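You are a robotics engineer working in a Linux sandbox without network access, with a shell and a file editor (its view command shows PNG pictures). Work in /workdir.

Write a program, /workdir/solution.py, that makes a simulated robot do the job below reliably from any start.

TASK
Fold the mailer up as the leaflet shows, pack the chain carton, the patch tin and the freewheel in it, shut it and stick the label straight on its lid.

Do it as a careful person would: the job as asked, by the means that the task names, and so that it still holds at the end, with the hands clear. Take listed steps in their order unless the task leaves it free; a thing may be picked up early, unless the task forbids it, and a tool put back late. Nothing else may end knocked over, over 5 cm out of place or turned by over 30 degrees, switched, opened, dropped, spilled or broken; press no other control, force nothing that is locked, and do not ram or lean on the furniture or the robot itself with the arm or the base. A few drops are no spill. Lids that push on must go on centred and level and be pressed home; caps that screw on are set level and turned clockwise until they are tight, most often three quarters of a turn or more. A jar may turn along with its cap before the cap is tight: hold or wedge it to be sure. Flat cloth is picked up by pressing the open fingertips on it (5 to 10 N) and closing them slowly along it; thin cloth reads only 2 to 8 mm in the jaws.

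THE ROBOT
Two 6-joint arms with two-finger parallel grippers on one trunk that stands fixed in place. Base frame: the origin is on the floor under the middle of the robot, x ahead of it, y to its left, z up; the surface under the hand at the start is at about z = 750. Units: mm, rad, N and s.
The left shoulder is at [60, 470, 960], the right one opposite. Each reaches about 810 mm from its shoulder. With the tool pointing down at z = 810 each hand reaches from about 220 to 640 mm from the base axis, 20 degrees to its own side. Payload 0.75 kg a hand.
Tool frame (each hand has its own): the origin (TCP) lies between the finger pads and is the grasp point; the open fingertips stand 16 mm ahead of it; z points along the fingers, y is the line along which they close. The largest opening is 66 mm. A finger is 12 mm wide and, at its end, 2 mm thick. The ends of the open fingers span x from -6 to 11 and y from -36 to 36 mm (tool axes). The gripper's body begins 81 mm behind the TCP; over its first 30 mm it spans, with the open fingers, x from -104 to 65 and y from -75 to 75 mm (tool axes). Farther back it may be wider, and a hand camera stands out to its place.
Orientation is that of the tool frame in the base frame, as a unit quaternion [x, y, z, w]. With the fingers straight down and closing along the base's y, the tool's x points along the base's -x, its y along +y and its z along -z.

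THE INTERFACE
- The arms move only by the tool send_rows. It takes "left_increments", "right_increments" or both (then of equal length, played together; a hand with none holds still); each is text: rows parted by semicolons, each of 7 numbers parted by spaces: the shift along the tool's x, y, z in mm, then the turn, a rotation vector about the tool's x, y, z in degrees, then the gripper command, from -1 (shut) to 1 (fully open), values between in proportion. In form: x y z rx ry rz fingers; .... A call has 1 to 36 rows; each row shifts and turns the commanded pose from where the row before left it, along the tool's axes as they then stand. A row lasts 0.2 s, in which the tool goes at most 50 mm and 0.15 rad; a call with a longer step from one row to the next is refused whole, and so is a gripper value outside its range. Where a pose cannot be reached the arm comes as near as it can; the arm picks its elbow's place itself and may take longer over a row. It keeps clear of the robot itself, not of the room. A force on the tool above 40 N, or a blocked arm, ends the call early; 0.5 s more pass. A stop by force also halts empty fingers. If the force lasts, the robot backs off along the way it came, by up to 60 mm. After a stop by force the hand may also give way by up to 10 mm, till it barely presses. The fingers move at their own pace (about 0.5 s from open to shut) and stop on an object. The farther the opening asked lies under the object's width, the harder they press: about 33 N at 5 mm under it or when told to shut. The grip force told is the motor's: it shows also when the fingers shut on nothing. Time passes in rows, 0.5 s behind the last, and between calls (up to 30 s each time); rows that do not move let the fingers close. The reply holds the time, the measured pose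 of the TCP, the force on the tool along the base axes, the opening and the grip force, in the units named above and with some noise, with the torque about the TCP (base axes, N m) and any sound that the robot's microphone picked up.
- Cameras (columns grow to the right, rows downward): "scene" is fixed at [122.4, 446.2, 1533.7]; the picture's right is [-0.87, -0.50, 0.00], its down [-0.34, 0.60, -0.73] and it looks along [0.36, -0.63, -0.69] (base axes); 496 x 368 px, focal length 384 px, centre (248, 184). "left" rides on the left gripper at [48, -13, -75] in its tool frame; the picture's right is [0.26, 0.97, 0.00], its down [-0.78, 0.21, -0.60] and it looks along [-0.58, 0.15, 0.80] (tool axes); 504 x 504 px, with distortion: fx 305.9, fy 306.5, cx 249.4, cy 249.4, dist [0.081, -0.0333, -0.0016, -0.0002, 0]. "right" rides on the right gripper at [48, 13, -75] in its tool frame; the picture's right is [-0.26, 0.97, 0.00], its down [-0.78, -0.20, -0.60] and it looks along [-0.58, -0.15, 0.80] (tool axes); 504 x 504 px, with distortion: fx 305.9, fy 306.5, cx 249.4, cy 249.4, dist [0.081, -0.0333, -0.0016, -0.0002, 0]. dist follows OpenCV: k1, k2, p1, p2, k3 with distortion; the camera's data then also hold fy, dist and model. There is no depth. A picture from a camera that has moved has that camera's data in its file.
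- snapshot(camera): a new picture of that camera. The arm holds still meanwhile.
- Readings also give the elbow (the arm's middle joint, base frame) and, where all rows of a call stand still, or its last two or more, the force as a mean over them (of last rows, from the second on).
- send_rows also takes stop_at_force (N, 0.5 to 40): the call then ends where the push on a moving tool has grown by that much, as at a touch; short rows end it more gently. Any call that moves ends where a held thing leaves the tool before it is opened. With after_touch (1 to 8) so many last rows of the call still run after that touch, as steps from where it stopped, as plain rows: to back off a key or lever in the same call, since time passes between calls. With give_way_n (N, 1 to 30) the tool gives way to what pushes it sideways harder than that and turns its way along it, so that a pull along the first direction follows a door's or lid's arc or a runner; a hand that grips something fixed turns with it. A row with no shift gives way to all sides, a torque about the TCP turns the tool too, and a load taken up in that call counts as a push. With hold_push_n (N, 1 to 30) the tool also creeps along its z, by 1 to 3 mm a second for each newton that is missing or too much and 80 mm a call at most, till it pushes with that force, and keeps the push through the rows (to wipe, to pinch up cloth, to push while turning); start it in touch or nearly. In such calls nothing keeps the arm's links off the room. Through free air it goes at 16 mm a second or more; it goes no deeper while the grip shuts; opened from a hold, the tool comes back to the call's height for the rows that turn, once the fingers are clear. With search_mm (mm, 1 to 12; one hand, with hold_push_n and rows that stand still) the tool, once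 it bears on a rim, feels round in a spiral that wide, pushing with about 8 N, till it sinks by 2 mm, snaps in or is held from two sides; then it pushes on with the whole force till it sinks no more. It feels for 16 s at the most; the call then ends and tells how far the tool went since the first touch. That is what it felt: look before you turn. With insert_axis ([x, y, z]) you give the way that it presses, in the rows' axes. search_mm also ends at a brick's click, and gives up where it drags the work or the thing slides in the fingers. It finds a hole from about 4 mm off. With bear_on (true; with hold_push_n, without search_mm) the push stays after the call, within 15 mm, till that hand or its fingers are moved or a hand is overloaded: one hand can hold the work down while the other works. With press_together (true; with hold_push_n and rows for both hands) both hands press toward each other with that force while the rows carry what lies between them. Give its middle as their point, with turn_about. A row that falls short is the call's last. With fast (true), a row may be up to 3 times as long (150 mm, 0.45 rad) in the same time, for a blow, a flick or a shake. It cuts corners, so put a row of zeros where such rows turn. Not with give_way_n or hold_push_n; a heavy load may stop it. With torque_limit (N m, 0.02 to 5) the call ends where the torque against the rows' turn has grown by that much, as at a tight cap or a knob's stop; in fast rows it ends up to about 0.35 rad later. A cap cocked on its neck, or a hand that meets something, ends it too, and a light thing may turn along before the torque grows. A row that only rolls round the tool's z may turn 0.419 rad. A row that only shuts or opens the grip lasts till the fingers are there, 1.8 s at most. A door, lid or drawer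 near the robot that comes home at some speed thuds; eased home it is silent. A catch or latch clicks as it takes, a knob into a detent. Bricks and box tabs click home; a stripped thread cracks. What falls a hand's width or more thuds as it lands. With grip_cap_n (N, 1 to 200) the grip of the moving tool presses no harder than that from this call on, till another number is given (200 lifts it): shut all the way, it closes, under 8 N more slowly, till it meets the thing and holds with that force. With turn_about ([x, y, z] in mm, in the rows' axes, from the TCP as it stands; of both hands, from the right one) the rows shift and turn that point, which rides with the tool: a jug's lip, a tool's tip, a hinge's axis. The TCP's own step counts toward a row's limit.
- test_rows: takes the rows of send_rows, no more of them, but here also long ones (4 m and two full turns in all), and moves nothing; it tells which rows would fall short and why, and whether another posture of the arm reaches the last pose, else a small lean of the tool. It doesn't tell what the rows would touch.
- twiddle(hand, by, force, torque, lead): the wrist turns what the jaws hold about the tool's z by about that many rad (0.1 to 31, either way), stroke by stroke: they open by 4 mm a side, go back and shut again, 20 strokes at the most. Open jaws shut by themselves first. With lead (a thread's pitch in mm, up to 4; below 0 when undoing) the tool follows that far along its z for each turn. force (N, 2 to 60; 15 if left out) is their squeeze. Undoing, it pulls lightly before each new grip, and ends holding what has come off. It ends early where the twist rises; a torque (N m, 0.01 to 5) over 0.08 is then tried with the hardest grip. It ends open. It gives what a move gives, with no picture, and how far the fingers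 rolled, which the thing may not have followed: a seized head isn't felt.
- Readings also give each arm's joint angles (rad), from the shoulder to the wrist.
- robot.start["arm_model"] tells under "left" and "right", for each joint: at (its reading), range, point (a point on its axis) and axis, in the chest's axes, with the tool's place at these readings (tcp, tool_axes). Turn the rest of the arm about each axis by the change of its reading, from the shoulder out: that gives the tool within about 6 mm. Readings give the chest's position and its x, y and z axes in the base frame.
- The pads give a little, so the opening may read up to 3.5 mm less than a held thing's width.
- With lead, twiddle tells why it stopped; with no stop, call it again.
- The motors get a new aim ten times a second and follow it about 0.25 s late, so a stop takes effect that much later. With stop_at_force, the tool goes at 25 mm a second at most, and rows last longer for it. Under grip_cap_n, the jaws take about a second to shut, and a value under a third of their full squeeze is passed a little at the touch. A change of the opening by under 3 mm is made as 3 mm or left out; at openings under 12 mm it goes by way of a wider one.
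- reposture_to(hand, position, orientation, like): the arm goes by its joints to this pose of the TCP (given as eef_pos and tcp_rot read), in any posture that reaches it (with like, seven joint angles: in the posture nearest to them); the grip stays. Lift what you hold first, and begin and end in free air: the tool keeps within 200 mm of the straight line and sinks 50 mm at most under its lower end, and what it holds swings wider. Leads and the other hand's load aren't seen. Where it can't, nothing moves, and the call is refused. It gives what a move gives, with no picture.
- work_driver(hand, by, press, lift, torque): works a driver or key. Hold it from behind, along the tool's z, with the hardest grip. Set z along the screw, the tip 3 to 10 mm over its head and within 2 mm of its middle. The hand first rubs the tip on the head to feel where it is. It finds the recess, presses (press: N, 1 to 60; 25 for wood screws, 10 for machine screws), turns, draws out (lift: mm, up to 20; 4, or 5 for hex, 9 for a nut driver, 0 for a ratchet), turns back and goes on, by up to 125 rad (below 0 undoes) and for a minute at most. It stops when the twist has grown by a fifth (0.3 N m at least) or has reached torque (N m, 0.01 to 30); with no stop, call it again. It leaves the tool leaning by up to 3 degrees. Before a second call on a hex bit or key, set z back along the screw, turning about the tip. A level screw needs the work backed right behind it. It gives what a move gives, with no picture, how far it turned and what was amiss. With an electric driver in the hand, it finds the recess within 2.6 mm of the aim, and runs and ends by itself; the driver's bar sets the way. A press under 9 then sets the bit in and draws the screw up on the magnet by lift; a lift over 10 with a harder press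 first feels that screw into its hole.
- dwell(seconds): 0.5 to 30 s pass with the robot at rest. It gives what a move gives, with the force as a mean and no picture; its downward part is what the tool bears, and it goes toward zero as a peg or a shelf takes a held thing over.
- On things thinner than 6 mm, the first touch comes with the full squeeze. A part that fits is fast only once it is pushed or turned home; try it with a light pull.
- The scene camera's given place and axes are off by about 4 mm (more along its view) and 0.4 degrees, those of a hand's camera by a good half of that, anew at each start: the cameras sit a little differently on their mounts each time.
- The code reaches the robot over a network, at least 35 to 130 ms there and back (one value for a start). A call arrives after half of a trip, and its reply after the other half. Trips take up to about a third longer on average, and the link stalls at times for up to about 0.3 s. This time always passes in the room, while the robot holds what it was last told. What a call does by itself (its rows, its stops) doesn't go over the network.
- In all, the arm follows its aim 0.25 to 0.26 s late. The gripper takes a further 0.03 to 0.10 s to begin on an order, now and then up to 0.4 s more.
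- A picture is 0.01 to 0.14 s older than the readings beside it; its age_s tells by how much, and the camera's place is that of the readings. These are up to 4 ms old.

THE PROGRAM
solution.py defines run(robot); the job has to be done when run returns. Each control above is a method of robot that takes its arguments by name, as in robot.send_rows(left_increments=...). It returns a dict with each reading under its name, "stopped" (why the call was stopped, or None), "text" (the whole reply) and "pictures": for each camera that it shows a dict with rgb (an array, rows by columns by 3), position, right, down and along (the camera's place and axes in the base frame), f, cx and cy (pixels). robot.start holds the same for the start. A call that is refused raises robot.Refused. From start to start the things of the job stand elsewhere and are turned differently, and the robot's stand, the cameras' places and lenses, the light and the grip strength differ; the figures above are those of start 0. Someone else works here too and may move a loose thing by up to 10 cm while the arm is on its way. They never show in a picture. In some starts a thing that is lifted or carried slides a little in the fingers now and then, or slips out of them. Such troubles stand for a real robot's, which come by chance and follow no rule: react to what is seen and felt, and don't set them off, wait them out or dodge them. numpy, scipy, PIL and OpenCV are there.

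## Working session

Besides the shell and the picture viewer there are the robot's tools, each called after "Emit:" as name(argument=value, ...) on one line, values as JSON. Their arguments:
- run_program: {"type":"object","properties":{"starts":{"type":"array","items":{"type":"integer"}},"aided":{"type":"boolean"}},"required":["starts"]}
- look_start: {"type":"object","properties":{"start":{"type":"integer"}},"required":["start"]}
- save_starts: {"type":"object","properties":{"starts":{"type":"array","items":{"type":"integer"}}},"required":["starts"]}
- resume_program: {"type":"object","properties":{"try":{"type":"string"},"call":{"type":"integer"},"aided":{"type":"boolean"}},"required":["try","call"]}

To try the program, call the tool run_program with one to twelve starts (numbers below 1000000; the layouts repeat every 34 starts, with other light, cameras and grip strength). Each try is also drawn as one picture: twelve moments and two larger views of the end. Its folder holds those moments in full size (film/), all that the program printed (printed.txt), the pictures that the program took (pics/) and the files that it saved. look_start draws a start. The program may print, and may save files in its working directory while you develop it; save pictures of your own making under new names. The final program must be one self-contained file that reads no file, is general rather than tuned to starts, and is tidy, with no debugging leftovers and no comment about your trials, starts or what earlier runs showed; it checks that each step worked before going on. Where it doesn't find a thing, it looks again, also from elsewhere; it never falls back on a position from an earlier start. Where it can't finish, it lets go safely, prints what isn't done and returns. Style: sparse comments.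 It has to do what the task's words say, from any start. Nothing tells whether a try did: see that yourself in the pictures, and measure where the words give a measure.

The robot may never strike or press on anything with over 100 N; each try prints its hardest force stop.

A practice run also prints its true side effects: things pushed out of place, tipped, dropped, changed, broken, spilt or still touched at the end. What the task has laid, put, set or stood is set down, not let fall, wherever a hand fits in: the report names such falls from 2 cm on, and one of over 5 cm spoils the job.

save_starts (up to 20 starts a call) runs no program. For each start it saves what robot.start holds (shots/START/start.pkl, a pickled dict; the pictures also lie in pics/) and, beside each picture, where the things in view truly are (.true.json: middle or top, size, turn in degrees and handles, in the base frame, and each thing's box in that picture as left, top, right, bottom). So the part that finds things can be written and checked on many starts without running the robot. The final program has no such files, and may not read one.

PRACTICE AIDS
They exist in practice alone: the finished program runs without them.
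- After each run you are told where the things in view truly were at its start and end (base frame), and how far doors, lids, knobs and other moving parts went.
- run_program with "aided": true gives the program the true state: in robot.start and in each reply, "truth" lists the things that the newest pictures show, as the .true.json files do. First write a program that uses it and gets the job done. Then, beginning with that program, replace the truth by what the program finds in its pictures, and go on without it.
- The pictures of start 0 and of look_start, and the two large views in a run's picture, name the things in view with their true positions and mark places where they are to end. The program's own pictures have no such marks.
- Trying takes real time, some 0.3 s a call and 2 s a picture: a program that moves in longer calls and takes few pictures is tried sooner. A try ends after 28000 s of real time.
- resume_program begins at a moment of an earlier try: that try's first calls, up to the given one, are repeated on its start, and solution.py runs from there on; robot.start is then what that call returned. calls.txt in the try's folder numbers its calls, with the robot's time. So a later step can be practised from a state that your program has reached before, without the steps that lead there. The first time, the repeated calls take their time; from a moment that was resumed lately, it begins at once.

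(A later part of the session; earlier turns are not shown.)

```bash
cd /workdir && cat src/f_fold.py
```

```text
HAND = {-1: 'left', 1: 'right'}
FRONT, BACK = -1, 1
PARK = .35, 0, 1.7, 0, 1.45, .35
FIRST_VIEWS = {
    'left': ((.79, .12, 1.96, .93, 1.02, .01), (.78, .78, .78, .32, 1.78, -.96), (1.14, .32, 1.78, -1.17, .69, -.86), (1.14, .51, 1.28, .17, 1.23, 1.03)),
    'right': ((.03, -.11, 2.16, .83, 1.47, .01), (1.17, .47, 1.31, -.73, 1.7, -.91), (1.18, .59, .99, 0, 1.37, 1.77), (.05, 0, 2.17, 1.24, .71, 1.88))}
CLOSE_VIEWS = ((.15, .33, 2.05, 1.28, .89, 2.06), (.81, .79, .95, .11, 1.36, 2.78), (1.43, .33, 1.72, -.66, .69, 2.82),
               (1.42, .43, 1.68, -.86, 1.61, -.43), (.55, .63, 1.69, 1.15, 1.1, -.43))
STAND_BY, SECOND_VIEW = (.28, .24, 1.89, .67, 1.34, -1.15), (.59, -.12, 1.96, .72, 1.21, 0)


class Folder(Bot):
    """Strokes on the mailer. Side s is 1 for the right and -1 for the left; u counts outwards on that side."""

    def __init__(self, robot):
        super().__init__(robot)
        self.box, self.folds = None, dict.fromkeys(PANELS, 0.0)
        self.squeezed, self.rolled = {1: False, -1: False}, {1: False, -1: False}

    def at(self, s, u, v, z):
        return self.box((s * u, v, z))

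    def towards(self, s, u, v, z):
        return self.box.R @ vec(s * u, v, z)

    def tool(self, s, out, back, roll):
        """Fingers down and closing along u, rolled about the vertical, the wrist leaning outwards and backwards."""
        return self.box.R @ expm(np.radians(vec(-back, s * out, 0))) @ rot(EZ, s * roll) @ frame(-EZ, -EX)

    def finger(self, s, u, v, z, R, opening, which=1):
        """The hand's pose that puts the tip of its outer (1) or inner (-1) finger at a point."""
        across = R[:, 1] * np.sign(R[:, 1] @ self.towards(s, which, 0, 0))
        return self.at(s, u, v, z) - across * opening / 2, R, opening

    def do(self, s, way, speed=5, rest=0, cap=None):
        self.move(speed, rest=rest, options=cap and {'grip_cap_n': cap}, **{HAND[s]: way})

    def reach(self, s, pose, height, avoid=None):
        self.hop(height, avoid, **{HAND[s]: pose})

    def stand_by(self, *sides, height=150):
        self.hop(height, **{HAND[s]: (*self.arms[HAND[s]].true(vec(*STAND_BY))[:2], 66) for s in sides})

    def sense(self, *sides, height=150, loose=(), doubt=False):
        """Look where the mailer is and how far its loose parts stand up. What is unexpected gets a look from elsewhere."""
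        loose = [*loose] + [name for name, is_loose in (
            ('back', self.folds['back'] and not self.rolled[1]), ('lid', self.folds['back']),
            ('flap', self.folds['back'] and self.folds['lid'] < 80)) if is_loose]
        self.stand_by(*sides, height=height)
        views = [self.look(HAND[s]) for s in sides]
        place, folds, score = track(views, self.box, self.folds, loose, 12)
        if doubt or score < .14 or any(abs(folds[name] - self.folds[name]) > 12 for name in loose):
            self.swing(**{HAND[s]: [SECOND_VIEW] for s in sides})
            views += [self.look(HAND[s]) for s in sides]
            self.swing(**{HAND[s]: [STAND_BY] for s in sides})
            place, folds, score = track(views, self.box, self.folds, loose, 12)
        if score < .14:
            place, folds, score = max((place, folds, score), track(views, self.box, self.folds, loose, 114), key=lambda fit: fit[2])
        if doubt and self.folds['right outer'] and not self.rolled[1]:
            tipped = [track(views, self.box, {**self.folds, 'base': -a, 'back': a, 'lid': 0, 'flap': 0}, (), 60) for a in range(12, 57, 11)]
            place, folds, score = max((place, folds, score), *tipped, key=lambda fit: fit[2])
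        self.score, self.views = score, len(views)
        if score < .09:
            raise Failed('the mailer is not to be seen')
        self.box, self.folds = place, folds
        return views

    def check(self, name, least, *sides, height=150, also=()):
        views = self.sense(*sides, height=height, loose=(name, *also))
        if self.folds[name] < least:
            raise Failed('the %s has sprung back' % name)
        return views

    def pinches(self, s):
        return 1.2 < self.arms[HAND[s]].width < 14

    def check_pinch(self, s):
        if not self.pinches(s):
            raise Failed('the card is not between the fingers')

    def leaning(self, s, p):
        """Fingers pointing away from the shoulder as far as it takes to reach a point on the table."""
        out = (p - self.arms[HAND[s]].points[0]) * [1, 1, 0]
        tilt = np.interp(np.linalg.norm(out), (540, 620, 700, 750), (12, 28, 47, 58))
        return frame(unit(out) * sind(tilt) - EZ * cosd(tilt), np.cross(EZ, out))

    def from_shoulder(self, s, p):
        return np.linalg.norm(p[..., :2] - self.arms[HAND[s]].points[0, :2], axis=-1)

    def hold(self, s, u, v, lean, z=5, push=15):
        """Press the card to the table with the shut fingers."""
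        p, arm = self.at(s, u, v, z), self.arms[HAND[s]]
        distance = np.linalg.norm(arm.aim[0] - p)
        if distance > 8 or not arm.push.any():
            self.reach(s, (p + 12 * EZ, self.tool(s, *lean), 0), 25 if distance < 90 else 150 if self.folds['right outer'] else 110)
            self.do(s, [(p,), (None, None, None, -push * EZ)], 8)

    def pry(self, s, u, v, radius, lift, roll, lean):
        """Lift an edge off the table: the outer finger closes on it with a light, steady push and rises."""
        def pose(z, out=0):
            R = self.tool(s, 8.5 + lean * max(z, 0) / lift, 0, roll)
            return self.finger(s, u + out - radius + np.sqrt(radius ** 2 - z ** 2), v, z + level, R, 58)[:2]

        arm, inwards, level = self.arms[HAND[s]], self.towards(s, -1, 0, 0), 0
        self.do(s, [(*pose(8, 8), 58, 0 * EZ), pose(-1, 8), (None, None, None, -4 * EZ)], 6)
        level = max(arm.pose[0][2] - arm.aim[0][2] - 3, 0)
        self.do(s, [(*pose(-1), 0, 4 * inwards - 3 * EZ)], 3, rest=4, cap=4)
        self.note('closed')
        self.do(s, [(None, None, None, 4 * inwards)] + [pose(z) for z in (0, 1, 2, 3, 4, 5.5, 7, 9, *range(11, lift + 1, 3))], 5)
        self.note('pried')

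    def stand_up(self, s, u, v, radius, lift, roll, grip):
        """Stand a flat panel upright by its outer edge and pinch it."""
        def beside(z):
            return self.finger(s, u + 8, v, z, self.tool(s, 8.5, 0, roll), 58)

        self.reach(s, beside(12), 80)
        self.pry(s, u, v, radius, lift, roll, 0)
        for attempt in range(3):
            self.do(s, [(*beside(lift - 3), 0 * EZ)], 8)
            self.pry(s, u, v, radius, lift, roll, 9)
            self.do(s, [(*self.finger(s, u - .58 * radius, v, lift, self.tool(s, 16, 0, roll), 40)[:2], None, 0 * EZ), grip], 4, rest=4)
            self.note('stood')
            if self.arms[HAND[s]].width < 25:
                self.do(s, [(None, None, 9), (None,), (None, None, 0)], rest=4, cap=200)
                if self.arms[HAND[s]].width > 1.2:
                    return
            self.do(s, [(self.at(s, u - 25, v, 75), None, 58), beside(70)], 15)
        raise Failed('the card does not come up')

    def stand_ear(self, s, end, lean):
        R = self.tool(s, 0, lean, 180)
        grip, ear = self.on_ear(s, end, 0, 90, R), self.folds[HAND[s] + (' back ear' if end == BACK else ' front ear')]
        if ear < 55:
            return self.stand_up(s, 142.5, end * 84, 52, 23, 165, grip)
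        p = self.on_ear(s, end, 0, ear, R)[0]
        self.reach(s, (p + 45 * EZ, R, 50), 90)
        self.do(s, [(p,), (*grip, 0)], 8, rest=4)
        self.check_pinch(s)

    def fold_back_ear(self, s):
        self.hold(-s, 0, 82, (30, 13, -115))
        self.stand_ear(s, BACK, 0)
        self.hold(-s, 47, 20, (32, -1, -119))
        tips = (93, 32, 2), (80, 30, 5), (66, 22, 8), (57, 14, 8), (54, 8, 8)
        way = [self.finger(s, u, 84, z, self.tool(s, out, 0, 180), 36) for u, z, out in tips]
        self.do(s, way + [(None, None, None, -6 * EZ)], 7)
        self.wait(6)
        self.note('pressed')
        self.do(s, [(*way[3], 0 * EZ), way[2], way[1], self.finger(s, 110, 84, 45, self.tool(s, 0, 0, 180), 66)], 15)
        self.folds[HAND[s] + ' back ear'] = 102
        self.check(HAND[s] + ' back ear', 82, 1, -1, height=100)

    def on_ear(self, s, end, wall, ear, R, r=26, l=41):
        """The hand's place for a pinch r from the wall's crease and l from the ear's."""
        n = l * sind(ear)
        p = self.at(s, 90 + l * cosd(ear), end * (56.5 + r * cosd(wall) - n * sind(wall)), 1.3 + r * sind(wall) + n * cosd(wall))
        return p + 5 * R[:, 2], R

    def raise_front(self):
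        """Swing the front wall up by its pinched ear, which a downward push holds past halfway, and open the ear again."""
        self.hold(1, 20, -76, (35, 12, -112))
        self.stand_ear(-1, FRONT, -20)
        self.hold(1, 30, -25, (35, 10, -125))
        way = []
        for wall in range(10, 91, 10):
            R = self.tool(-1, 0, np.interp(wall, (0, 45, 60, 90), (-20, 25, 25, 0)), 180)
            up, inwards = np.interp(wall, (10, 25, 40, 60, 90), (2, 1, -2, -8, -10)), np.interp(wall, (10, 40, 60, 90), (1, 4, 3, 0))
            way.append((*self.on_ear(-1, FRONT, wall, 90, R), 0, self.towards(-1, 0, inwards, up)))
        self.do(-1, way, 5)
        self.note('raise')
        self.do(-1, [(*self.on_ear(-1, FRONT, 90, ear, self.tool(-1, 0, 0, ear + 90)), 0, -9 * max(sind(ear), 0) * EZ)
                     for ear in range(75, -46, -15)], 8)
        self.wait(2)
        self.do(-1, [(None, None, 50)], rest=2)
        self.folds.update({'front': 50, 'left front ear': -8})
        self.check('front', 33, 1, -1, height=120, also=['left front ear'])

    def overfold_front(self):
        """Card springs back, so the wall is held well past upright for a while."""
        def pose(wall, off=0):
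            if wall < 90:
                v, z = -63 * cosd(wall) - np.interp(wall, (55, 90), (20, 3)), 63 * sind(wall) - 26
            else:
                v, z = -43 * cosd(wall) - 3 * sind(wall), 1.3 + 43 * sind(wall) - 3 * cosd(wall)
            return self.at(-1, -9, v - 56.5 - off, z), self.tool(-1, *(np.interp(wall, (60, 97), x) for x in ((23, 31), (19, 12), (5, -89)))), 0

        self.hold(1, 55, 26, (25, 0, -85))
        start = np.clip(self.folds['front'], 48, 70)
        self.reach(-1, pose(start, 16), 100)
        self.do(-1, [(*pose(a), self.towards(-1, 0, sind(a), cosd(a)) * a / 30) for a in np.linspace(start, 156, 13)], 6)
        self.wait(15)
        self.note('over')
        self.do(-1, [(*pose(a), 0 * EZ) for a in (139, 122, 105, 97)] + [(pose(70)[0],)], 10)
        self.folds.update({'front': 90, 'left front ear': -12, 'right front ear': -24})
        self.check('front', 80, 1, -1, height=120, also=['left front ear', 'right front ear'])

    def fold_front_ear(self, s):
        name = HAND[s] + ' front ear'
        self.hold(-s, 66, 23, (31, 7, -82))
        poses = [self.on_ear(s, FRONT, 89, ear, self.tool(s, 0, 0, max(ear, -12) - 90), 38, 38) for ear in np.linspace(self.folds[name], 163, 12)]
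        self.reach(s, (*poses[0], 46), 90)
        self.do(s, [(None, None, 0)], rest=4)
        self.check_pinch(s)
        self.do(s, poses[1:], 8)
        self.wait(10)
        self.note('ear over')
        self.do(s, [self.on_ear(s, FRONT, 89, ear, self.tool(s, 0, 0, ear - 90), 38, 38) for ear in (148, 133, 118, 104)] + [(None, None, 36)], 12, rest=1)
        self.folds[name] = 92
        self.check(name, 72, 1, -1, height=120, also=['front', HAND[-s] + ' front ear'])

    def about_back(self, pose, angle):
        crease, Q = self.at(1, 0, 56.5, 1.3), rot(self.box.R[:, 0], angle)
        return crease + Q @ (pose[0] - crease), Q @ pose[1]

    def raise_back(self):
        """Turn the back wall up by its left ear. The wrist has room for some 45 degrees at a time, so it takes new grips.
        Gives the pose that holds the wall firmly upright."""
        wall = min(self.folds['back'], 85)
        for i, (ear, r) in enumerate(((76, 39), (76, 37), (88, 33))[np.searchsorted((12, 22), wall):]):
            R = rot(self.towards(-1, 0, -1, 0), 90 - ear) @ self.tool(-1, 0, min(15 + wall, 60), 180)
            p, R = grip = self.about_back((self.on_ear(-1, BACK, 0, ear, R, r, 39)[0], R), wall)
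            p, turn = p + self.towards(-1, -1, 0, 0) * 39 * sind(self.folds['left back ear'] - ear) / 2, min(47, 87 - wall)
            if not i:
                self.reach(-1, (p - 25 * R[:, 2], R, 44), 80 + wall)
            self.do(-1, [(p, R, 44, 0 * EZ), (*grip, 0)], 8, rest=4)
            self.note('pinched')
            self.check_pinch(-1)
            self.do(-1, [(*self.about_back(grip, a), 0, -3 * EZ) for a in np.linspace(0, turn, 7)[1:]], 5, rest=1)
            self.note('turned')
            if ear < 80:
                self.wait(8)
                self.do(-1, [(*self.about_back(grip, 35), 0, 0 * EZ), (None, None, 44)], 8, rest=2)
                wall = self.folds['back'] = (wall + 34) / 2
                self.folds['left back ear'] = 84
                self.note('free')
        R = self.about_back(grip, min(turn, np.interp(self.box.origin[0], (325, 350), (34, 47))))[1]
        self.do(-1, [(self.about_back(grip, 91 - wall)[0], R, None, -16 * EZ)], 4, rest=2)
        self.note('stop')
        firm = (*self.arms['left'].aim, None, -18 * EZ)
        self.do(-1, [(*self.about_back(self.arms['left'].pose, -5), None, -8 * EZ)], rest=2)
        self.folds['back'] = 86
        self.note('eased')
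        return firm

    def lift_side(self, s):
        """Kink a side so that its edge stays off the table, then get a finger under it and swing it up."""
        def tip(angle, r, out, back=0):
            return self.finger(s, 93.3 + r * cosd(angle), -15, r * sind(angle), self.tool(s, out, back, 0), 58)

        outer, top, inner = (HAND[s] + ' ' + name for name in ('outer', 'top', 'inner'))
        if self.rolled[-s]:
            self.steady_by_side(-s)
        else:
            self.hold(-s, 66, 23, (31, 7, -82))
        self.reach(s, tip(5, 139, 8.5), 80 + 2 * self.folds[outer])
        if self.folds[outer] + self.folds[inner] < 9:
            self.pry(s, 224.3, -15, 66, 44, 0, 0)
            self.do(s, [(*tip(17, 136, 10), 0 * EZ)], 7, cap=200)
        self.do(s, [tip(6, 138, 24), tip(1.2, 134, 30)], 7)
        self.note('side')
        self.do(s, [tip(*x) for x in ((1.2, 125, 30), (4, 122, 30), (11, 121, 30), (25, 121, 32), (45, 121, 32), (60, 119, 32))], 5)
        self.note('swung')
        way = [tip(*x) for x in ((47, 92, 32, -5), (38, 70, 32, -5), (40, 57, 32, -8), (60, 58, 30, -12), (80, 58, 22, -21), (99, 58, 16, -24))]
        self.do(s, way, 5)
        self.note('side')
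        self.wait(4)
        self.do(s, way[-2:-4:-1] + [tip(48, 85, 32, -5), tip(42, 145, 34), (self.at(s, 195, -20, 150), None, 66)], 12)
        self.folds.update({outer: 48, top: 3, inner: 5})
        self.check(outer, 34, *[s] if self.rolled[-s] else [s, -s])

    def inner_finger(self, s, tips):
        return [self.finger(s, u, -2, z, self.tool(s, out, -12, 180), w, -1) for u, z, out, w in tips]

    def upright_side(self, s):
        way = self.inner_finger(s, [(u, z, 10, 56) for u, z in ((218, 50), (194, 70), (168, 93), (141, 106), (116, 104), (104, 90))])
        self.reach(s, way[0], 150)
        self.do(s, way[1:], 7)
        self.note('upright')

    def curl_side(self, s, angles):
        """Bend the wall's top over, pushing close to its crease, or the weaker crease beyond would give instead."""
        way = [(*self.inner_finger(s, [(93.3 - 11 * sind(a), 64.3 + 11 * cosd(a), 12, 56)])[0], self.towards(s, -cosd(a), 0, -sind(a)) * 7)
               for a in angles]
        self.do(s, way, 3)
        self.note('curl')

    def finish_curl(self, s):
        """A finger that stays high is wedged on the unbent wall, and goes again further in."""
        arm = self.arms[HAND[s]]
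        for attempt in range(3):
            self.curl_side(s, (75, 95))
            if arm.pose[0][2] - arm.aim[0][2] < 6.5:
                return
            self.do(s, [(*self.inner_finger(s, [(100, 82, 12, 56)])[0], 0 * EZ)], 5)
            self.box = Place(*self.at(s, -5, 0, 0)[:2], self.box.xyt[2])
            self.curl_side(s, (-15, 15, 35, 55))
        raise Failed('the top of the side does not bend')

    def regain_side(self, s):
        """A rolled wall that was let go springs half open: push it upright and bring the inner finger down on it."""
        way = [self.finger(s, u, -2, z, self.tool(s, out, -12, 170), w) for u, z, out, w in (
            (150, 44, 22, 64), (134, 40, 22, 62), (120, 46, 22, 54), (106, 51, 22, 48), (94, 52, 20, 42), (94, 52, 8, 40), (95, 42, 4, 40))]
        self.reach(s, way[0], 150)
        self.do(s, way[1:], 4)
        self.note('regained')

    def roll_side(self, s):
        way = self.inner_finger(s, [(71, 52, 10, 56), (63, 40, 6, 54), (62, 28, 3, 50), (66, 18, 0, 40)])
        self.do(s, [(*way[0], -4 * EZ), (*way[1], 0 * EZ)][self.squeezed[s]:], 4)
        self.wait(6)
        self.note('curl')
        self.do(s, way[2:], 6)
        self.do(s, [(self.at(s, u, -4, z), None, w) for u, z, w in ((84, 17, 30), (85, 18, 22), (87, 19, 14))], 1.2, rest=2)
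        self.squeezed[s] = True
        self.folds.update({HAND[s] + ' outer': 90, HAND[s] + ' top': 72, HAND[s] + ' inner': 108, HAND[s] + ' front ear': 90, HAND[s] + ' back ear': 90})
        self.note('squeezed')

    def pinch_foot(self, s, z):
        """The inner wall's tabs slide along the floor only while the fingers don't bear down on it."""
        arm = self.arms[HAND[s]]
        slack = max(arm.width - 12, 0)
        self.do(s, [(self.at(s, 88 - slack / 2, -4, z + 6), None, 24 + slack, 0 * EZ), (None,), (self.at(s, 88 - slack / 2, -4, z),),
                    (self.at(s, 88, -4, z), None, 0)], rest=5, cap=200)
        self.note('low')
        for lift in (3, 6, 9):
            if arm.width > 12:
                self.do(s, [(self.at(s, 88, -4, z + lift),)], rest=2)
                self.note('low')

    def click_tabs(self, s):
        """Pinch the rolled wall's foot over the slots, stroke it down with a light grip, and press it home from above."""
        for grip in (15, 20, 12, 17):
            self.pinch_foot(s, 14)
            self.pinch_foot(s, 10)
            if not self.pinches(s):
                return self.do(s, [(None, None, 50), (None,), (self.at(s, 80, -4, 100),)], 12)
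            self.do(s, [(None, None, 15), (None,), (self.at(s, 88, -4, 36),)], rest=1)
            self.do(s, [(None, None, 0)], rest=7, cap=grip)
            with suppress(Failed):
                self.do(s, [(self.at(s, 88, -4, 18), None, None, -20 * EZ)], 2, rest=1)
            self.note('push')
            if self.locked(s):
                break
        self.do(s, [(None, None, None, 0 * EZ), (None, None, 24), (None,), (self.at(s, 89, -4, 80),), (None, None, 0), (None,), (None,)], 12, cap=200)
        self.do(s, [(self.at(s, 88, -4, 68),)], 4)
        with suppress(Failed):
            self.do(s, [(None, None, None, -31 * EZ)], rest=3)
        self.note('push')
        self.do(s, [(None, None, None, 0 * EZ), (self.at(s, 89, -4, 80),), (None, None, 24), (None,)], 12)

    def lock_side(self, s):
        for attempt in range(3):
            if self.squeezed[s]:
                self.regain_side(s)
            self.roll_side(s)
            self.click_tabs(s)
            if self.locked(s):
                return
        raise Failed('the tabs do not click')

    def locked(self, s):
        """Two clicks tell that both tabs of a side are home."""
        if self.clicks > 1:
            self.rolled[s] = True
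            self.folds.update({'front': 90, 'back': 90, HAND[s] + ' outer': 90, HAND[s] + ' top': 86, HAND[s] + ' inner': 94})
        return self.rolled[s]

    def hold_side(self, s, height=150, push=8):
        self.reach(s, (self.at(s, 90, -30, 80), self.tool(s, 0, -15, 180), 30), height)
        self.do(s, [(self.at(s, 90, -20, 38),), (None, None, 0), (None,), (None,), (None,), (None, None, None, -push * EZ)], 12)
        self.check_pinch(s)

    def steady_by_side(self, s):
        if self.arms[HAND[s]].opening:
            self.hold_side(s)
            self.sense(-s)

    def free_side(self, s):
        self.do(s, [(None, None, None, 0 * EZ), (None, None, 30), (None,), (self.at(s, 90, -32, 85),)], 12)

    def roll_right_side(self):
        """The back wall has to be held up till the rolled side locks its ear."""
        if self.locked(1):
            return
        held = self.folds['back'] < 50
        if held:
            self.hold(1, 45, 4, (15, -15, 177))
        firm = self.raise_back()
        if held:
            self.do(1, [(None, None, None, 0 * EZ), (self.at(1, 52, 3, 50),), (self.at(1, 100, -16, 135),)], 15)
        before = self.box
        self.check('back', 72, 1, also=['right outer'])
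        # The pinched ear keeps the mailer from sliding sideways
        self.box = Place(*before(before.local(self.box.origin) * EY)[:2], self.box.xyt[2])
        if self.squeezed[1]:
            self.do(-1, [(*self.about_back(firm, -1), None, -15 * EZ)], rest=2)
        else:
            self.upright_side(1)
            self.do(-1, [firm], rest=2)
            self.curl_side(1, (-15, 15, 35, 55))
            self.do(-1, [(*self.about_back(firm, -2), None, -12 * EZ)], rest=1)
            self.finish_curl(1)
        self.lock_side(1)
        self.hold_side(1, 80)
        self.do(-1, [(None, None, None, 0 * EZ), (None, None, 30)], rest=3)
        p, R = self.arms['left'].aim
        self.do(-1, [(p - 50 * R[:, 2],), (self.at(-1, 130, -25, 100),)], 15)
        self.sense(-1)

    def roll_left_side(self):
        if self.locked(-1):
            return
        self.steady_by_side(1)
        if not self.squeezed[-1]:
            self.upright_side(-1)
            self.curl_side(-1, (-15, 15, 35, 55))
            self.finish_curl(-1)
        self.lock_side(-1)
        self.sense(-1)

    def wait(self, seconds):
        self.update(self.robot.dwell(seconds=seconds))

    def note(self, tag):
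        pass
```

```bash
cd /workdir && cat src/g_lid.py src/j_job.py
```

```text
class Closer(Folder):
    def on_panel(self, s, panel, u, v, n, folds):
        """A point n off a panel's inside, given on the flat blank, and the panel's axes."""
        t, R = panel_frames(self.box, {**self.folds, **folds})[panel]
        return t + R @ vec(s * u, v, CARD / 2 + n), R

    def side_grip(self, s, panel, u, v, flip, folds, n=0):
        """Fingers from the side, closing across a panel. The right hand dips, so that it passes over the label feeder."""
        p, R = self.on_panel(s, panel, u, v, n, folds)
        dip = np.clip(36 * R[2, 1], 0, 18) * (s == 1)
        return p, R @ frame(-s * EX * cosd(dip) - EY * sind(dip), s * flip * EZ)

    def on_flap(self, s, **folds):
        return self.side_grip(s, 'flap', 66, 264, -1, folds)

    def pinch(self, s, grip, opening):
        p, R = grip
        self.reach(s, (p - 90 * R[:, 2], R, opening), 150)
        self.do(s, [(p - 25 * R[:, 2],)], 20)
        self.do(s, [(p,), (None, None, 0)], 10, rest=4)
        self.note('pinch')
        self.check_pinch(s)

    def let_go(self, s, opening):
        p, R = self.arms[HAND[s]].aim
        self.do(s, [(None, None, opening, 0 * EZ), (None,), (None,), (p - 25 * R[:, 2],)], 10)
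        self.do(s, [(p - 90 * R[:, 2],)], 25)

    def stages(self, **folds):
        count = int(max(abs(a - self.folds[name]) for name, a in folds.items()) / 8) + 1
        stages = [{name: self.folds[name] + (a - self.folds[name]) * (i + 1) / count for name, a in folds.items()} for i in range(count)]
        self.folds.update(folds)
        return stages

    def with_flap(self, s, **folds):
        """The stages of a fold, and for each the pose of the hand that keeps its present grip on the flap."""
        p, R = self.on_flap(s)
        off, stages = (self.arms[HAND[s]].aim[0] - p) @ R, self.stages(**folds)
        return stages, [(p + R @ off, R) for p, R in (self.on_flap(s, **x) for x in stages)]

    def guide_flap(self, s, **folds):
        self.do(s, self.with_flap(s, **folds)[1], 10, rest=1)
        self.note('guide')

    def bend_lid_back(self):
        """Make room over the tray for packing."""
        def grip(**folds):
            return self.side_grip(-1, 'lid', 120, 190, 1, folds)

        self.steady_by_side(1)
        self.pinch(-1, grip(), 40)
        self.do(-1, [grip(**x) for x in self.stages(lid=-62)], 10)
        self.wait(6)
        self.do(-1, [grip(**x) for x in self.stages(lid=-30)], 10)
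        self.let_go(-1, 30)
        self.free_side(1)
        self.sense(1, -1)
        if self.folds['lid'] > -12:
            raise Failed('the lid has sprung back')

    def behind_wing(self, s, angle, **folds):
        """The front finger's tip is on the outside of the wing."""
        u, n = 82 + 40 * cosd(angle) + 2 * sind(angle), 40 * sind(angle) - 2 * cosd(angle)
        R = self.side_grip(s, 'lid', 0, 0, 1, {'lid': -3})[1]
        return self.on_panel(s, 'lid', u, 187, n, folds)[0] - s * R[:, 1] * 31, R, 62

    def turn_wing(self, s, top):
        p, R, opening = self.behind_wing(s, -28)
        self.reach(s, (p - 60 * R[:, 2], R, opening), 150)
        self.do(s, [(p,)] + [self.behind_wing(s, a) for a in np.linspace(-10, top, 10)], 8, rest=1)
        self.note('wing')

    def crease_wing(self, s):
        self.turn_wing(s, 125)
        self.do(s, [(*self.side_grip(s, 'lid', 45, 187, 1, {}, n), w) for n, w in ((7, 38), (6, 16))], 4, rest=3)
        self.note('wing')
        self.wait(12)
        self.do(s, [self.behind_wing(s, 125), self.behind_wing(s, 95)], 10)
        self.let_go(s, 62)
        self.folds[HAND[s] + ' wing'] = 96
        self.check(HAND[s] + ' wing', 78, s)

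    def enter_wings(self):
        self.turn_wing(1, 100)
        self.folds['right wing'] = 100
        stages, way = self.with_flap(-1, lid=36, flap=80)
        self.move(5, rest=1, left=[(*pose, None, 0 * EZ) for pose in way], right=[self.behind_wing(1, 100, **x) for x in stages])
        self.note('wings in')
        self.let_go(1, 62)
        self.folds.update({'left wing': 89, 'right wing': 89})
        self.check('right wing', 68, 1)

    def astride(self, **folds):
        """One fingertip on the lid and one on the flap, so that closing them bends the flap in."""
        a, b = (self.on_panel(1, panel, -12, v, -CARD / 2, folds)[0] for panel, v in (('lid', 195), ('flap', 266)))
        return (a + b) / 2, frame(np.cross(self.box.R[:, 0], b - a), b - a), np.linalg.norm(b - a)

    def on_lid(self, **folds):
        R = self.tool(1, 0, -8, 90)
        return self.on_panel(1, 'lid', -12, 195, -CARD / 2, folds)[0] + R[:, 1] * 30, R, 60

    def tuck(self):
        self.guide_flap(-1, lid=50, flap=98)
        p, R, opening = self.astride(flap=92)
        self.reach(1, (p - 50 * R[:, 2], R, 66), 200)
        self.do(1, [(p,), (None, None, opening)], 8, rest=2)
        self.note('astride')
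        self.let_go(-1, 9)
        self.note('free')
        self.back_stop()
        self.do(1, [(*self.astride(**x), self.towards(1, 0, 3, 0)) for x in self.stages(lid=51, flap=120)], 3, rest=3)
        self.note('tuck')
        self.do(1, [self.astride(**x) for x in self.stages(lid=68)], 4, rest=1)
        self.note('tuck')
        self.folds['lid'] = 78
        self.do(1, [(*self.on_lid(), -3 * EZ)], 4, rest=1)
        self.note('tuck')

    def back_stop(self):
        """The left fingers stand behind the box, so that pushing on the flap doesn't slide it away."""
        R = self.tool(-1, 36, 16, 94)
        u = next((u for u in (12, 24, 36, 48) if self.arms['left'].posture(self.at(-1, u, 84, 47), R) is not None), 60)
        self.reach(-1, (self.at(-1, 130, 86, 50), R, 0), 100)
        self.do(-1, [(self.at(-1, u, 82, 47),)], 20)
        self.do(-1, [(self.at(-1, u, 64, 47), None, None, self.towards(1, 0, -3, 0))], 5, rest=1)
        self.note('free')

    def shut(self):
        if self.folds['lid'] < 72:
            self.pinch(1, self.on_flap(1), 40)
            self.guide_flap(1, lid=8, flap=50)
            self.sense(-1)
            self.crease_wing(-1)
            self.pinch(-1, self.on_flap(-1), 24)
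            self.let_go(1, 24)
            self.do(-1, [(None, None, None, -5 * EZ)])
            self.sense(1)
            self.enter_wings()
            self.tuck()
        else:
            self.back_stop()
            p, R, opening = self.on_lid(lid=self.folds['lid'] - 12)
            self.reach(1, (p, R, opening), 150)
        self.do(1, [self.on_lid(**x) for x in self.stages(lid=90, flap=90)] + [(None, None, None, -12 * EZ)], 5, rest=2)
        self.note('shut')
        self.do(-1, [(self.arms['left'].aim[0] + self.towards(-1, 24, 18, 13), None, None, 0 * EZ)], 12)
        self.wait(5)
        self.do(1, [(None, None, None, 0 * EZ), self.on_lid(lid=50)], 10)
        edges = [Edges(view) for view in self.check('lid', 85, 1, -1)]
        self.folds.update({'left wing': 89, 'right wing': 89})
        for h, angle in product(HANDS, range(-15, 50, 4)):
            if outline_score(edges, self.box, {**self.folds, h + ' wing': angle}) > outline_score(edges, self.box, self.folds) + 14:
                raise Failed('a wing of the lid sticks out')


class Job(Labeller):
    def __init__(self, robot):
        super().__init__(robot)
        self.spot, self.ready = None, False

    def gauge(self, views, guess, reach, turn):
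        """Measure the flat blank from several postures, and with it how the arms' readings are off."""
        shots, place = [], None
        for h, postures in views.items():
            for q in postures:
                self.swing(**{h: [q]})
                found = measure_blank(self.look(h), *((place, 75, 14) if place else (guess, reach, turn)))
                if found:
                    shots.append(found[0])
                    place = place or found[1]
            self.swing(**{h: [PARK]})
        if min(sum(view.arm is arm for view, _, _ in shots) for arm in self.arms.values()) < 2:
            raise Failed('the flat mailer is not to be seen')
        self.box, self.misfit = calibrate(shots, place)
        for arm in self.arms.values():
            arm.settle()

    def find_blank(self, guess):
        for q in FIRST_VIEWS['right'][1::-1] + FIRST_VIEWS['right'][2:]:
            self.swing(right=[q])
            found = measure_blank(self.look('right'), guess, 120, 30)
            if found:
                self.box = locate(found[0])
                return
        raise Failed('the flat mailer is not to be seen')

    def slide_blank(self, spot):
        """Slide the flat blank to a spot with a fingertip of each hand."""
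        left = min(vec((-120, 85, 4), (-190, 0, 4), (-120, -85, 4)),
                   key=lambda p: self.from_shoulder(-1, self.box(p)) + 3 * max(290 - self.box(p)[0], 0) - p[1] / 2)
        miss = spot.xyt - self.box.xyt
        miss[:2] += 4 * unit(miss[:2])
        places = [Place(*(self.box.xyt + miss * f)) for f in np.linspace(0, 1, 6)]
        ways = {HAND[s]: [(at(p), self.leaning(s, at(p))) for at in places] for s, p in ((-1, left), (1, (115, 85, 4)))}
        self.hop(110, **{h: (way[0][0] + 20 * EZ, way[0][1], 0) for h, way in ways.items()})
        self.move(10, **{h: [way[0], (None, None, None, -7 * EZ)] for h, way in ways.items()})
        self.move(10, 3, 1, **{h: way[1:] for h, way in ways.items()})
        self.go(25, **{h: [(None, None, None, 0 * EZ), (way[-1][0] + 60 * EZ,), (way[-1][0] + 90 * EZ, None, 66)] for h, way in ways.items()})

    def lay_out(self):
        """Clear the table and draw the flat blank to the spot that both hands reach."""
        self.swing(left=[PARK], right=[PARK])
        if not self.box:
            self.gauge(dict(reversed(FIRST_VIEWS.items())), Place(340, -150, -np.pi / 2), 160, 50)
        else:
            self.find_blank(self.box)
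        feeder = self.find_label().flat(grid(np.linspace(-30, 100, 8), (-60, 60)).reshape(-1, 2))
        self.swing(right=[PARK])
        views = self.survey()
        back, self.left_edge = room_behind(views, self.items.values()), table_end(views, np.arange(280, 600, 3), np.arange(200, 440, 3))
        x = min(back - 298, 348)
        y = (feeder[:, 1] + np.interp(feeder[:, 0] - x, (25, 90, 130), (335, 275, 200))).max()
        self.spot = Place(x, np.clip(y, -25, 10), -np.pi / 2)
        self.note('room %d %d %d spot %s' % (back, self.left_edge, self.wall, self.spot.origin))
        for attempt in range(6):
            self.clear_table(self.spot)
            self.swing(left=[PARK], right=[PARK])
            miss = self.spot.xyt - self.box.xyt
            if -5 < miss[0] < 6 and abs(miss[1]) < 9 and abs(miss[2]) < np.radians(2.5):
                return self.gauge({h: CLOSE_VIEWS + (STAND_BY,) for h in HANDS}, self.box, 60, 12)
            self.slide_blank(self.spot)
            self.swing(left=[PARK], right=[PARK])
            self.find_blank(self.spot)
            self.note('drawn')
        raise Failed('the flat mailer does not slide into place')

    def grasp_mailer(self):
        """Get a hold to slide the mailer by, as suits its state. Gives the hands that hold, and their way to let go."""
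        if self.folds['lid'] > 72:
            for s in (-1, 1):
                self.hold(s, 70, -5, (35, 5, -118), LID + 2, 8)
        elif self.rolled[-1] and self.folds['lid'] > 12:
            self.hop(120, **{h: (self.at(s, 150, 6, 40), self.tool(s, 45, 6, 90), 50) for h, s in SIDE.items()})
            self.move(8, rest=1, **{h: [(self.at(s, 96, 0, 40),), (None, None, None, self.towards(s, -7, 0, 0))] for h, s in SIDE.items()})
            return {h: self.spot.R @ vec(20 * s, 0, 0) for h, s in SIDE.items()}
        elif self.rolled[1]:
            self.hold_side(1, push=0)
            return {'right': 0 * EZ}
        else:
            for s in (-1, 1):
                self.hold(s, *(45, 4, (15, -15, 177)) if self.folds[HAND[s] + ' outer'] > 10 else (125, 0, (25, 0, -130)), push=8)
        return dict.fromkeys(HANDS, 12 * EZ)

    def centre(self):
        """Slide the mailer back to its spot if it has wandered."""
        for attempt in range(3):
            miss, leeway = self.box.xyt - self.spot.xyt, .6 if self.folds['lid'] > 72 else 1
            near = max(-10, 322 - self.spot.xyt[0]) < miss[0] < 13 and abs(miss[1]) < 20 * leeway and abs(miss[2]) < np.radians(6) * leeway
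            if near or self.label_pinch or self.label_laid:
                return
            self.back_off()
            releases, places = self.grasp_mailer(), course(self.box, self.spot)[1:]
            grips = {h: self.arms[h].aim for h in releases}
            self.move(10, 3, 1, **{h: [(at(self.box.local(p)), at.R @ self.box.R.T @ R) for at in places] for h, (p, R) in grips.items()})
            self.move(10, **{h: [(None, None, None, 0 * EZ), (self.arms[h].aim[0] + away,)] for h, away in releases.items()})
            self.box = self.spot
            self.back_off()
            self.sense(1, -1)
            self.note('centred')

    def back_off(self):
        """Let go and draw the hands back along their fingers, the one that holds the mailer down last."""
        self.put_back()
        for h in sorted(HANDS, key=lambda h: h not in self.busy):
            arm, springy = self.arms[h], self.squeezed[SIDE[h]] and not self.rolled[SIDE[h]]
            arm.opening = 0 if h == 'right' and self.label_pinch else 66 if springy else min(arm.width + 18, 66)
            step = -15 if arm.pose[0][2] < TABLE + 230 else 0
            rows = '; '.join('0 0 %d 0 0 0 %.3f' % (z, arm.opening / 33 - 1) for z in [0] * 3 + [step] * (4 + springy) + [0])
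            for attempt in range(3):
                self.update(self.robot.send_rows(**{h + '_increments': rows}, grip_cap_n=200))
                if not self.reply['stopped']:
                    break
            arm.settle()
        self.stand_by(*[-1] if self.label_pinch else [1, -1])

    def work(self, step, *args, loose=(), tries=4):
        """Do a step. After a mishap let go, look at what has become of things, and go on from there."""
        for attempt in range(tries):
            try:
                if attempt:
                    self.back_off()
                    self.look_again(loose, attempt)
                if self.ready:
                    self.centre()
                return step(*args)
            except Failed as trouble:
                self.note('!! %s %s: %s' % (step.__name__, args, trouble))
                if attempt == tries - 1:
                    raise

    def look_again(self, loose, attempt):
        self.items = {}
        if self.ready:
            self.sense(*[-1] if self.label_pinch else [1, -1], loose=loose, doubt=True)
        if self.folds['base']:
            self.right_mailer(loose)
        elif self.rolled[-1] and self.folds['lid'] < -12 and len(self.packed) < len(ITEMS):
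            self.look_inside()
        elif self.ready and not self.rolled[-1] and attempt > 1:
            self.clear_table(self.spot)

    def right_mailer(self, loose):
        """Let go with its back wall half bent, the mailer may tip onto its lid. Press it down by its flat side."""
        self.folds['base'] = 0
        self.reach(-1, (self.at(-1, 135, 12, 80), self.tool(-1, 25, 0, -130), 0), 150)
        self.do(-1, [(self.at(-1, 135, 12, 5),), (None, None, None, -8 * EZ)], 4)
        self.sense(1, loose=loose, doubt=True)

    def fold(self):
        self.work(self.lay_out, tries=6)
        self.ready = True
        for s in (1, -1):
            self.work(self.fold_back_ear, s, loose=[HAND[s] + ' back ear'])
        front = ['front', 'left front ear', 'right front ear']
        self.work(self.raise_front, loose=front)
        self.work(self.overfold_front, loose=front)
        for s in (-1, 1):
            self.work(self.fold_front_ear, s, loose=front)
        for s, roll in ((1, self.roll_right_side), (-1, self.roll_left_side)):
            self.work(self.lift_side, s, loose=[HAND[s] + ' outer', HAND[s] + ' inner'])
            self.clicks = 0
            self.work(roll, loose=[HAND[s] + ' outer'] + ['back', 'left back ear'] * (s == 1))

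    def fill(self):
        self.spot = Place(350, *self.spot.xyt[1:])
        self.work(self.bend_lid_back)
        self.items = {}
        for name in ITEMS:
            self.work(self.pack, name, tries=7)

    def close(self):
        self.work(self.shut, loose=['left wing', 'right wing'])

    def label(self):
        self.spot = self.label_spot()
        self.work(self.stick_label)
        self.inspect_label()

    def give_up(self):
        with suppress(Exception):
            if self.label_pinch:
                self.return_label()
        self.label_pinch = None
        with suppress(Exception):
            self.put_back()
        with suppress(Exception):
            self.back_off()


def run(robot):
    job = Job(robot)
    stages = {'folded': job.fold, 'packed': job.fill, 'shut': job.close, 'labelled': job.label}
    for name, stage in list(stages.items()):
        try:
            stage()
        except Exception as trouble:
            job.give_up()
            print('Stopped, as %s. Not done: the mailer is not %s.' % (trouble, ', not '.join(stages)))
            return
        del stages[name]
    print('The mailer is folded, packed, shut and labelled.')
```

```bash
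cd /workdir && cat src/h_pack.py
```

```text
# size; place in the mailer as u, v, z and turn; the grip's offset, height, width and lean
Item = namedtuple('Item', 'size spot grip')
ITEMS = {
    'patch tin': Item((70, 40, 17), (-32, 4, 0, 90), (0, 2, 40, 12)),
    'freewheel': Item((68, 68, 17), (40, 4, 0, 90), (25, 2, 17, 17)),
    'chain carton': Item((100, 52, 18), (0, -2, 17, 0), (0, 4, 52, 18))}
ITEM_VIEWS = (.58, .18, 1.7, .63, .52, 2.74), (.78, .49, 1.06, .15, 1.89, .42), (.24, .12, 1.47, .46, 1.97, .35)
EASY_REACH = 545
BLANK_POINTS = np.vstack([MARKS, np.argwhere(PANEL_MAP[::20, ::20].T >= 0) * 20 - 310])


def footprint(name, place):
    half = np.array(ITEMS[name].size[:2]) / 2
    points = grid(*(np.linspace(-h, h, 9) for h in half)).reshape(-1, 2)
    if name == 'freewheel':
        points *= np.minimum(1, half[0] / (np.linalg.norm(points, axis=1, keepdims=True) + 1e-9))
    return place.flat(points, 0)


def course(start, end):
    return [Place(*xyt) for xyt in np.linspace(start.xyt, end.xyt, 6)]


def clearance(name, place, obstacles):
    """How far a thing is from the nearest of some (points, margin)."""
    half, round_off = np.array(ITEMS[name].size[:2]) / 2, 34 * (name == 'freewheel')
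    return min(np.linalg.norm(np.maximum(np.abs(place.local(points)[:, :2]) - half + round_off, 0), axis=1).min() - round_off - margin
               for points, margin in obstacles)


class Packer(Closer):
    def __init__(self, robot):
        super().__init__(robot)
        self.items, self.packed, self.botched, self.carried, self.left_edge = {}, [], [], None, None

    def survey(self):
        """Find the things that still lie on the table."""
        self.stand_by(-1, height=190)
        views, wanted = [], [name for name in ITEMS if name not in self.packed]
        for q in ITEM_VIEWS + FIRST_VIEWS['left']:
            self.swing(left=[q])
            views.append(self.look('left'))
            if len(views) >= len(ITEM_VIEWS):
                found = {name: max((find_pattern(v, name, ITEMS[name].size[2], Place(440, 130, 0), 300) for v in views), key=lambda f: f[0])
                         for name in wanted}
                self.items = {name: place for name, (score, place) in found.items() if score > .7}
                if len(self.items) == len(wanted):
                    break
        return views

    def need(self, names):
        if any(name not in self.items for name in names):
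            self.survey()
        for name in names:
            if name not in self.items:
                raise Failed('the %s is not to be seen' % name)

    def obstacles(self):
        return np.vstack([outline_points(self.box, self.folds), TRUNK_EDGE])

    def neighbours(self, name, margin=22):
        return [(footprint(other, place), margin) for other, place in self.items.items() if other != name]

    def free_place(self, name, obstacles, on_the_way=None):
        """A place in easy reach and off the obstacles. With obstacles on the way, it is one that the thing can slide to."""
        now, places = self.items[name], []
        for x, y in grid(np.arange(300, 610, 8), np.arange(60, 380, 8)).reshape(-1, 2):
            out = vec(x, y) - self.arms['left'].points[0, :2]
            radial = np.arctan2(out[1], out[0])
            for yaw in now.xyt[2:] if on_the_way else (0, np.pi / 2, radial):
                place = Place(x, y, yaw)
                points = footprint(name, place)
                reach = EASY_REACH + 45 * (1 if name == 'freewheel' else max(np.cos(2 * (yaw - radial)), 0))
                if np.linalg.norm(out) > reach or points[:, 0].min() < 275 or points[:, 1].max() > min(self.left_edge - 9, 320):
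                    continue
                score = np.clip(clearance(name, place, obstacles), -8 if on_the_way else -99, 3) + points[:, 1].min() / 40 + x / 200
                places.append((score - np.linalg.norm(place.origin - now.origin) / (25 if on_the_way else 400), place))
        best = -np.inf, None
        for score, place in sorted(places, key=lambda x: -x[0]):
            if on_the_way and score > best[0]:
                score += 3 * min(0, *(clearance(name, at, on_the_way) for at in course(now, place)[1:]))
            if score > best[0] and any(self.grips(name, place, 0, flip) for flip in (1, -1)):
                best = score, place
        return best[1]

    def slide(self, name, goal):
        """Draw a thing nearer with the shut fingers on its top."""
        now = self.items[name]
        grip = unit(goal.origin - now.origin) * (17 if name == 'freewheel' else 8) + ITEMS[name].size[2] * EZ
        points, solid = np.linspace(now.origin, goal.origin, 5) + grip, self.obstacles()
        ways = [[(p, self.leaning(-1, p) @ rot(EZ, roll)) for p in points] for roll in (0, 45, -45, 90, -90)]
        way = max(ways, key=lambda way: min(20, *(gap(p + z * EZ, R, solid) for p, R in way for z in (0, 40))))
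        self.reach(-1, (points[0] + 25 * EZ, way[0][1], 0), 70, solid)
        self.do(-1, [way[0], (None, None, None, -7 * EZ)], 8)
        self.do(-1, way[1:], 10, rest=1)
        self.note('slid')
        self.do(-1, [(None, None, None, 0 * EZ), (points[-1] + 40 * EZ,)], 15)
        self.items[name] = goal

    def item_grip(self, name, place, flip, z=0):
        offset, height, _, lean = ITEMS[name].grip
        return place((0, offset, z + height)), place.R @ rot(EY, -lean) @ frame(-EZ, flip * EY)

    def grips(self, name, place, z, flip):
        """The turns of a thing's frame at which the hand can hold it in a place, each with the arm's posture.
        A grip that has failed twice is left out."""
        arm, solid, found = self.arms['left'], self.obstacles(), []
        for turn in np.radians(np.arange(0, 360, 360 if z else 30 if name == 'freewheel' else 180)):
            p, R = self.item_grip(name, Place(*(place.xyt + [0, 0, turn])), flip, z)
            if sum(np.linalg.norm(p - p0) < 15 and np.trace(R @ R0.T) > 2.8 for p0, R0 in self.botched) > 1:
                continue
            if min(gap(x, R, solid) for x in (p, p + 35 * EZ, p - 70 * R[:, 2])) > 12 and (p + OPEN_FINGERS @ R.T)[:, 0].min() > 184:
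                q = [arm.posture(x, R) for x in (p, p + 100 * EZ, p - 70 * R[:, 2] + 50 * EZ)]
                if all(x is not None for x in q) and (z or arm.margin(q[0]) > .04):
                    found.append((turn, q[0]))
        return found

    def choose_grip(self, name, goal, z):
        """The turns of the thing's and the goal's frames, and the hand's way round, that take the least joint motion."""
        options = [(np.abs(q0 - q1).sum() + 3 * abs(q0[3]) + abs(q1[3]), a, b, flip) for flip in (1, -1)
                   for (a, q0), (b, q1) in product(self.grips(name, self.items[name], 0, flip), self.grips(name, goal, z, flip))]
        return min(options)[1:] if options else None

    def close_look(self, name, place):
        score, seen = find_pattern(self.look('left'), name, ITEMS[name].size[2], place, 30)
        change = (seen.xyt[2] - place.xyt[2] + np.pi / 2) % np.pi - np.pi / 2
        self.note('close %.2f %s' % (score, (seen.xyt - place.xyt) * [1, 1, 57.3]))
        if score < .6 or abs(change) > .3:
            raise Failed('the %s is no longer where it was' % name)
        return Place(*seen.xyt[:2], place.xyt[2] + change)

    def take(self, name, turn, flip):
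        """Pick a thing up after two close looks."""
        width, place = ITEMS[name].grip[2], Place(*(self.items[name].xyt + [0, 0, turn]))
        p, R = self.item_grip(name, place, flip)
        self.botched.append((p, R))
        self.reach(-1, (p - 70 * R[:, 2], R, 66), 110, self.obstacles())
        place = self.close_look(name, place)
        p, R = self.item_grip(name, place, flip)
        self.go(15, left=[(p + 28 * EZ, R, 66)])
        if np.linalg.norm(self.close_look(name, place).origin - place.origin) > 6:
            raise Failed('the %s is no longer where it was' % name)
        self.do(-1, [(None, None, min(width + 20, 66)), (None,), (p + 6 * EZ,), (p,), (None, None, None, -3 * EZ), (None, None, 0, 0 * EZ)], 8, rest=5)
        self.note('gripped')
        if not self.holds(name) or self.arms['left'].width > width + 5:
            raise Failed('the %s is not in the fingers' % name)
        self.carried = name, p, R
        self.do(-1, [(p + 15 * EZ,)], 8, rest=2)
        self.check_grip(name)
        self.botched.pop()

    def holds(self, name):
        return self.arms['left'].width > ITEMS[name].grip[2] - 11

    def check_grip(self, name):
        if not self.holds(name):
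            raise Failed('the %s has slipped out' % name)

    def put(self, name, p, rise, highest=99):
        """Lower a thing step by step till it rests, and let it go."""
        arm = self.arms['left']
        for z in [*np.arange(arm.aim[0][2] - p[2] - 12, 4, -12), 0]:
            self.check_grip(name)
            self.do(-1, [(p + z * EZ,)], 8, rest=1)
            if arm.pose[0][2] - arm.aim[0][2] > 6:
                break
        if arm.pose[0][2] - p[2] > highest:
            raise Failed('the %s does not go in' % name)
        self.do(-1, [(p + z * EZ, None, None, -3 * EZ)], 8, rest=1)
        self.note('down %d' % z)
        self.check_grip(name)
        self.carried = None
        self.do(-1, [(None, None, ITEMS[name].grip[2] + 8, 0 * EZ), (None,), (None,), (p + max(rise, z + 20) * EZ,)], 15)

    def put_back(self):
        """Set what the left hand still carries down where it came from."""
        if self.carried and self.holds(self.carried[0]):
            name, p, R = self.carried
            if self.box.local(self.arms['left'].pose[0])[0] > -170:
                self.go(20, left=[(np.r_[self.arms['left'].pose[0][:2], TABLE + 95], None, 0, 0 * EZ), (self.at(-1, 190, -15, 90),)])
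            self.reach(-1, (p + 40 * EZ, R, 0), 40, self.obstacles())
            self.put(name, p, 45)
        self.carried = None

    def park(self, name, goal):
        grip = self.choose_grip(name, goal, 0)
        self.take(name, grip[0], grip[2])
        p, R = self.item_grip(name, Place(*(goal.xyt + [0, 0, grip[1]])), grip[2])
        self.reach(-1, (p + 42 * EZ, R, 0), 42, self.obstacles())
        self.put(name, p, 45)
        self.items[name] = goal

    def clear_table(self, spot):
        """Take the things out of the room that the folding needs."""
        flat = [(self.box.flat(BLANK_POINTS, 0), 6)]
        needed = flat + [(Place(*(self.box.xyt + spot.xyt) / 2).flat(BLANK_POINTS, 0), 6), (spot.flat(BLANK_POINTS, 0), 12),
                         (spot.flat(vec((-150, 84), (-150, -84), (-232, 0)), 0), 24)]
        for attempt in range(10):
            self.need(ITEMS)
            in_the_way = [name for name, place in self.items.items() if clearance(name, place, needed) < -4]
            if not in_the_way:
                return
            name = min(in_the_way, key=lambda n: self.from_shoulder(-1, self.items[n].origin))
            goal = self.free_place(name, needed + self.neighbours(name))
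            if clearance(name, goal, needed + self.neighbours(name)) < -3:
                name = min((n for n in ITEMS if n != name), key=lambda n: footprint(n, self.items[n])[:, 1].min() + 999 * (n in in_the_way))
                goal = self.free_place(name, needed + self.neighbours(name))
            if self.choose_grip(name, goal, 0):
                self.park(name, goal)
                if in_the_way != [name]:
                    continue
            else:
                self.slide(name, self.free_place(name, needed + self.neighbours(name), flat + self.neighbours(name, 8)))
            self.survey()
        raise Failed('the table is not cleared')

    def berth(self, name):
        u, v, _, turn = ITEMS[name].spot
        return Place(*self.box((u, v, 0))[:2], self.box.xyt[2] + np.radians(turn))

    def look_inside(self):
        """Count as packed what shows in the box, on its floor or on the other things."""
        self.reach(-1, (*self.aim_camera('left', self.at(-1, 65, -5, 20), -EZ, 230, self.towards(-1, 1, 0, 0)), 66), 190)
        view = self.look('left')
        for name, item in ITEMS.items():
            score, place = max((find_pattern(view, name, z + CARD + item.size[2], self.box, 60) for z in (0, 17, 34)), key=lambda f: f[0])
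            self.note('inside %s %.2f %s' % (name, score, self.box.local(place.origin)))
            if score > .6 and abs(self.box.local(place.origin)[1]) < 40 and name not in self.packed:
                self.packed.append(name)
        self.stand_by(-1, height=190)

    def draw_nearer(self, name):
        """Slide a thing to where the hand can take it. A neighbour that bars the way is set aside first."""
        box = [(outline_points(self.box, self.folds), 30)]
        goal = self.free_place(name, box + self.neighbours(name), box + self.neighbours(name, 4))
        way = [(footprint(name, at), 2) for at in course(self.items[name], goal)[1:]] + [(footprint(name, goal), 15)]
        for other in [n for n in self.items if n != name and clearance(n, self.items[n], way) < 0]:
            aside = self.free_place(other, box + self.neighbours(other) + [(points, 22) for points, _ in way])
            if self.choose_grip(other, aside, 0):
                self.park(other, aside)
        self.slide(name, goal)
        self.survey()

    def pack(self, name):
        """Carry a thing low to the box, lift it over the wall and set it down inside."""
        if name in self.packed:
            return
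        z = ITEMS[name].spot[2] + CARD
        self.need([name])
        if not self.choose_grip(name, self.berth(name), z):
            self.draw_nearer(name)
            self.need([name])
        grip = self.choose_grip(name, self.berth(name), z)
        if not grip:
            raise Failed('the %s is out of reach' % name)
        start, end, flip = grip
        self.take(name, start, flip)
        self.reach(-1, (self.at(-1, 235, -20, 40), self.item_grip(name, Place(*(self.berth(name).xyt + [0, 0, end])), flip)[1], 0), 40, self.obstacles())
        self.check_grip(name)
        self.sense(1)
        p, R = self.item_grip(name, Place(*(self.berth(name).xyt + [0, 0, end])), flip, z)
        self.go(20, left=[(self.at(-1, 190, -15, 85), R), (p + (85 - z) * EZ,)])
        self.note('over')
        self.put(name, p, 85 - z, 42 - z)
        self.packed.append(name)
        del self.items[name]
        self.do(-1, [(self.at(-1, 190, -30, 100),)], 25)
        self.sense(1, -1)
```

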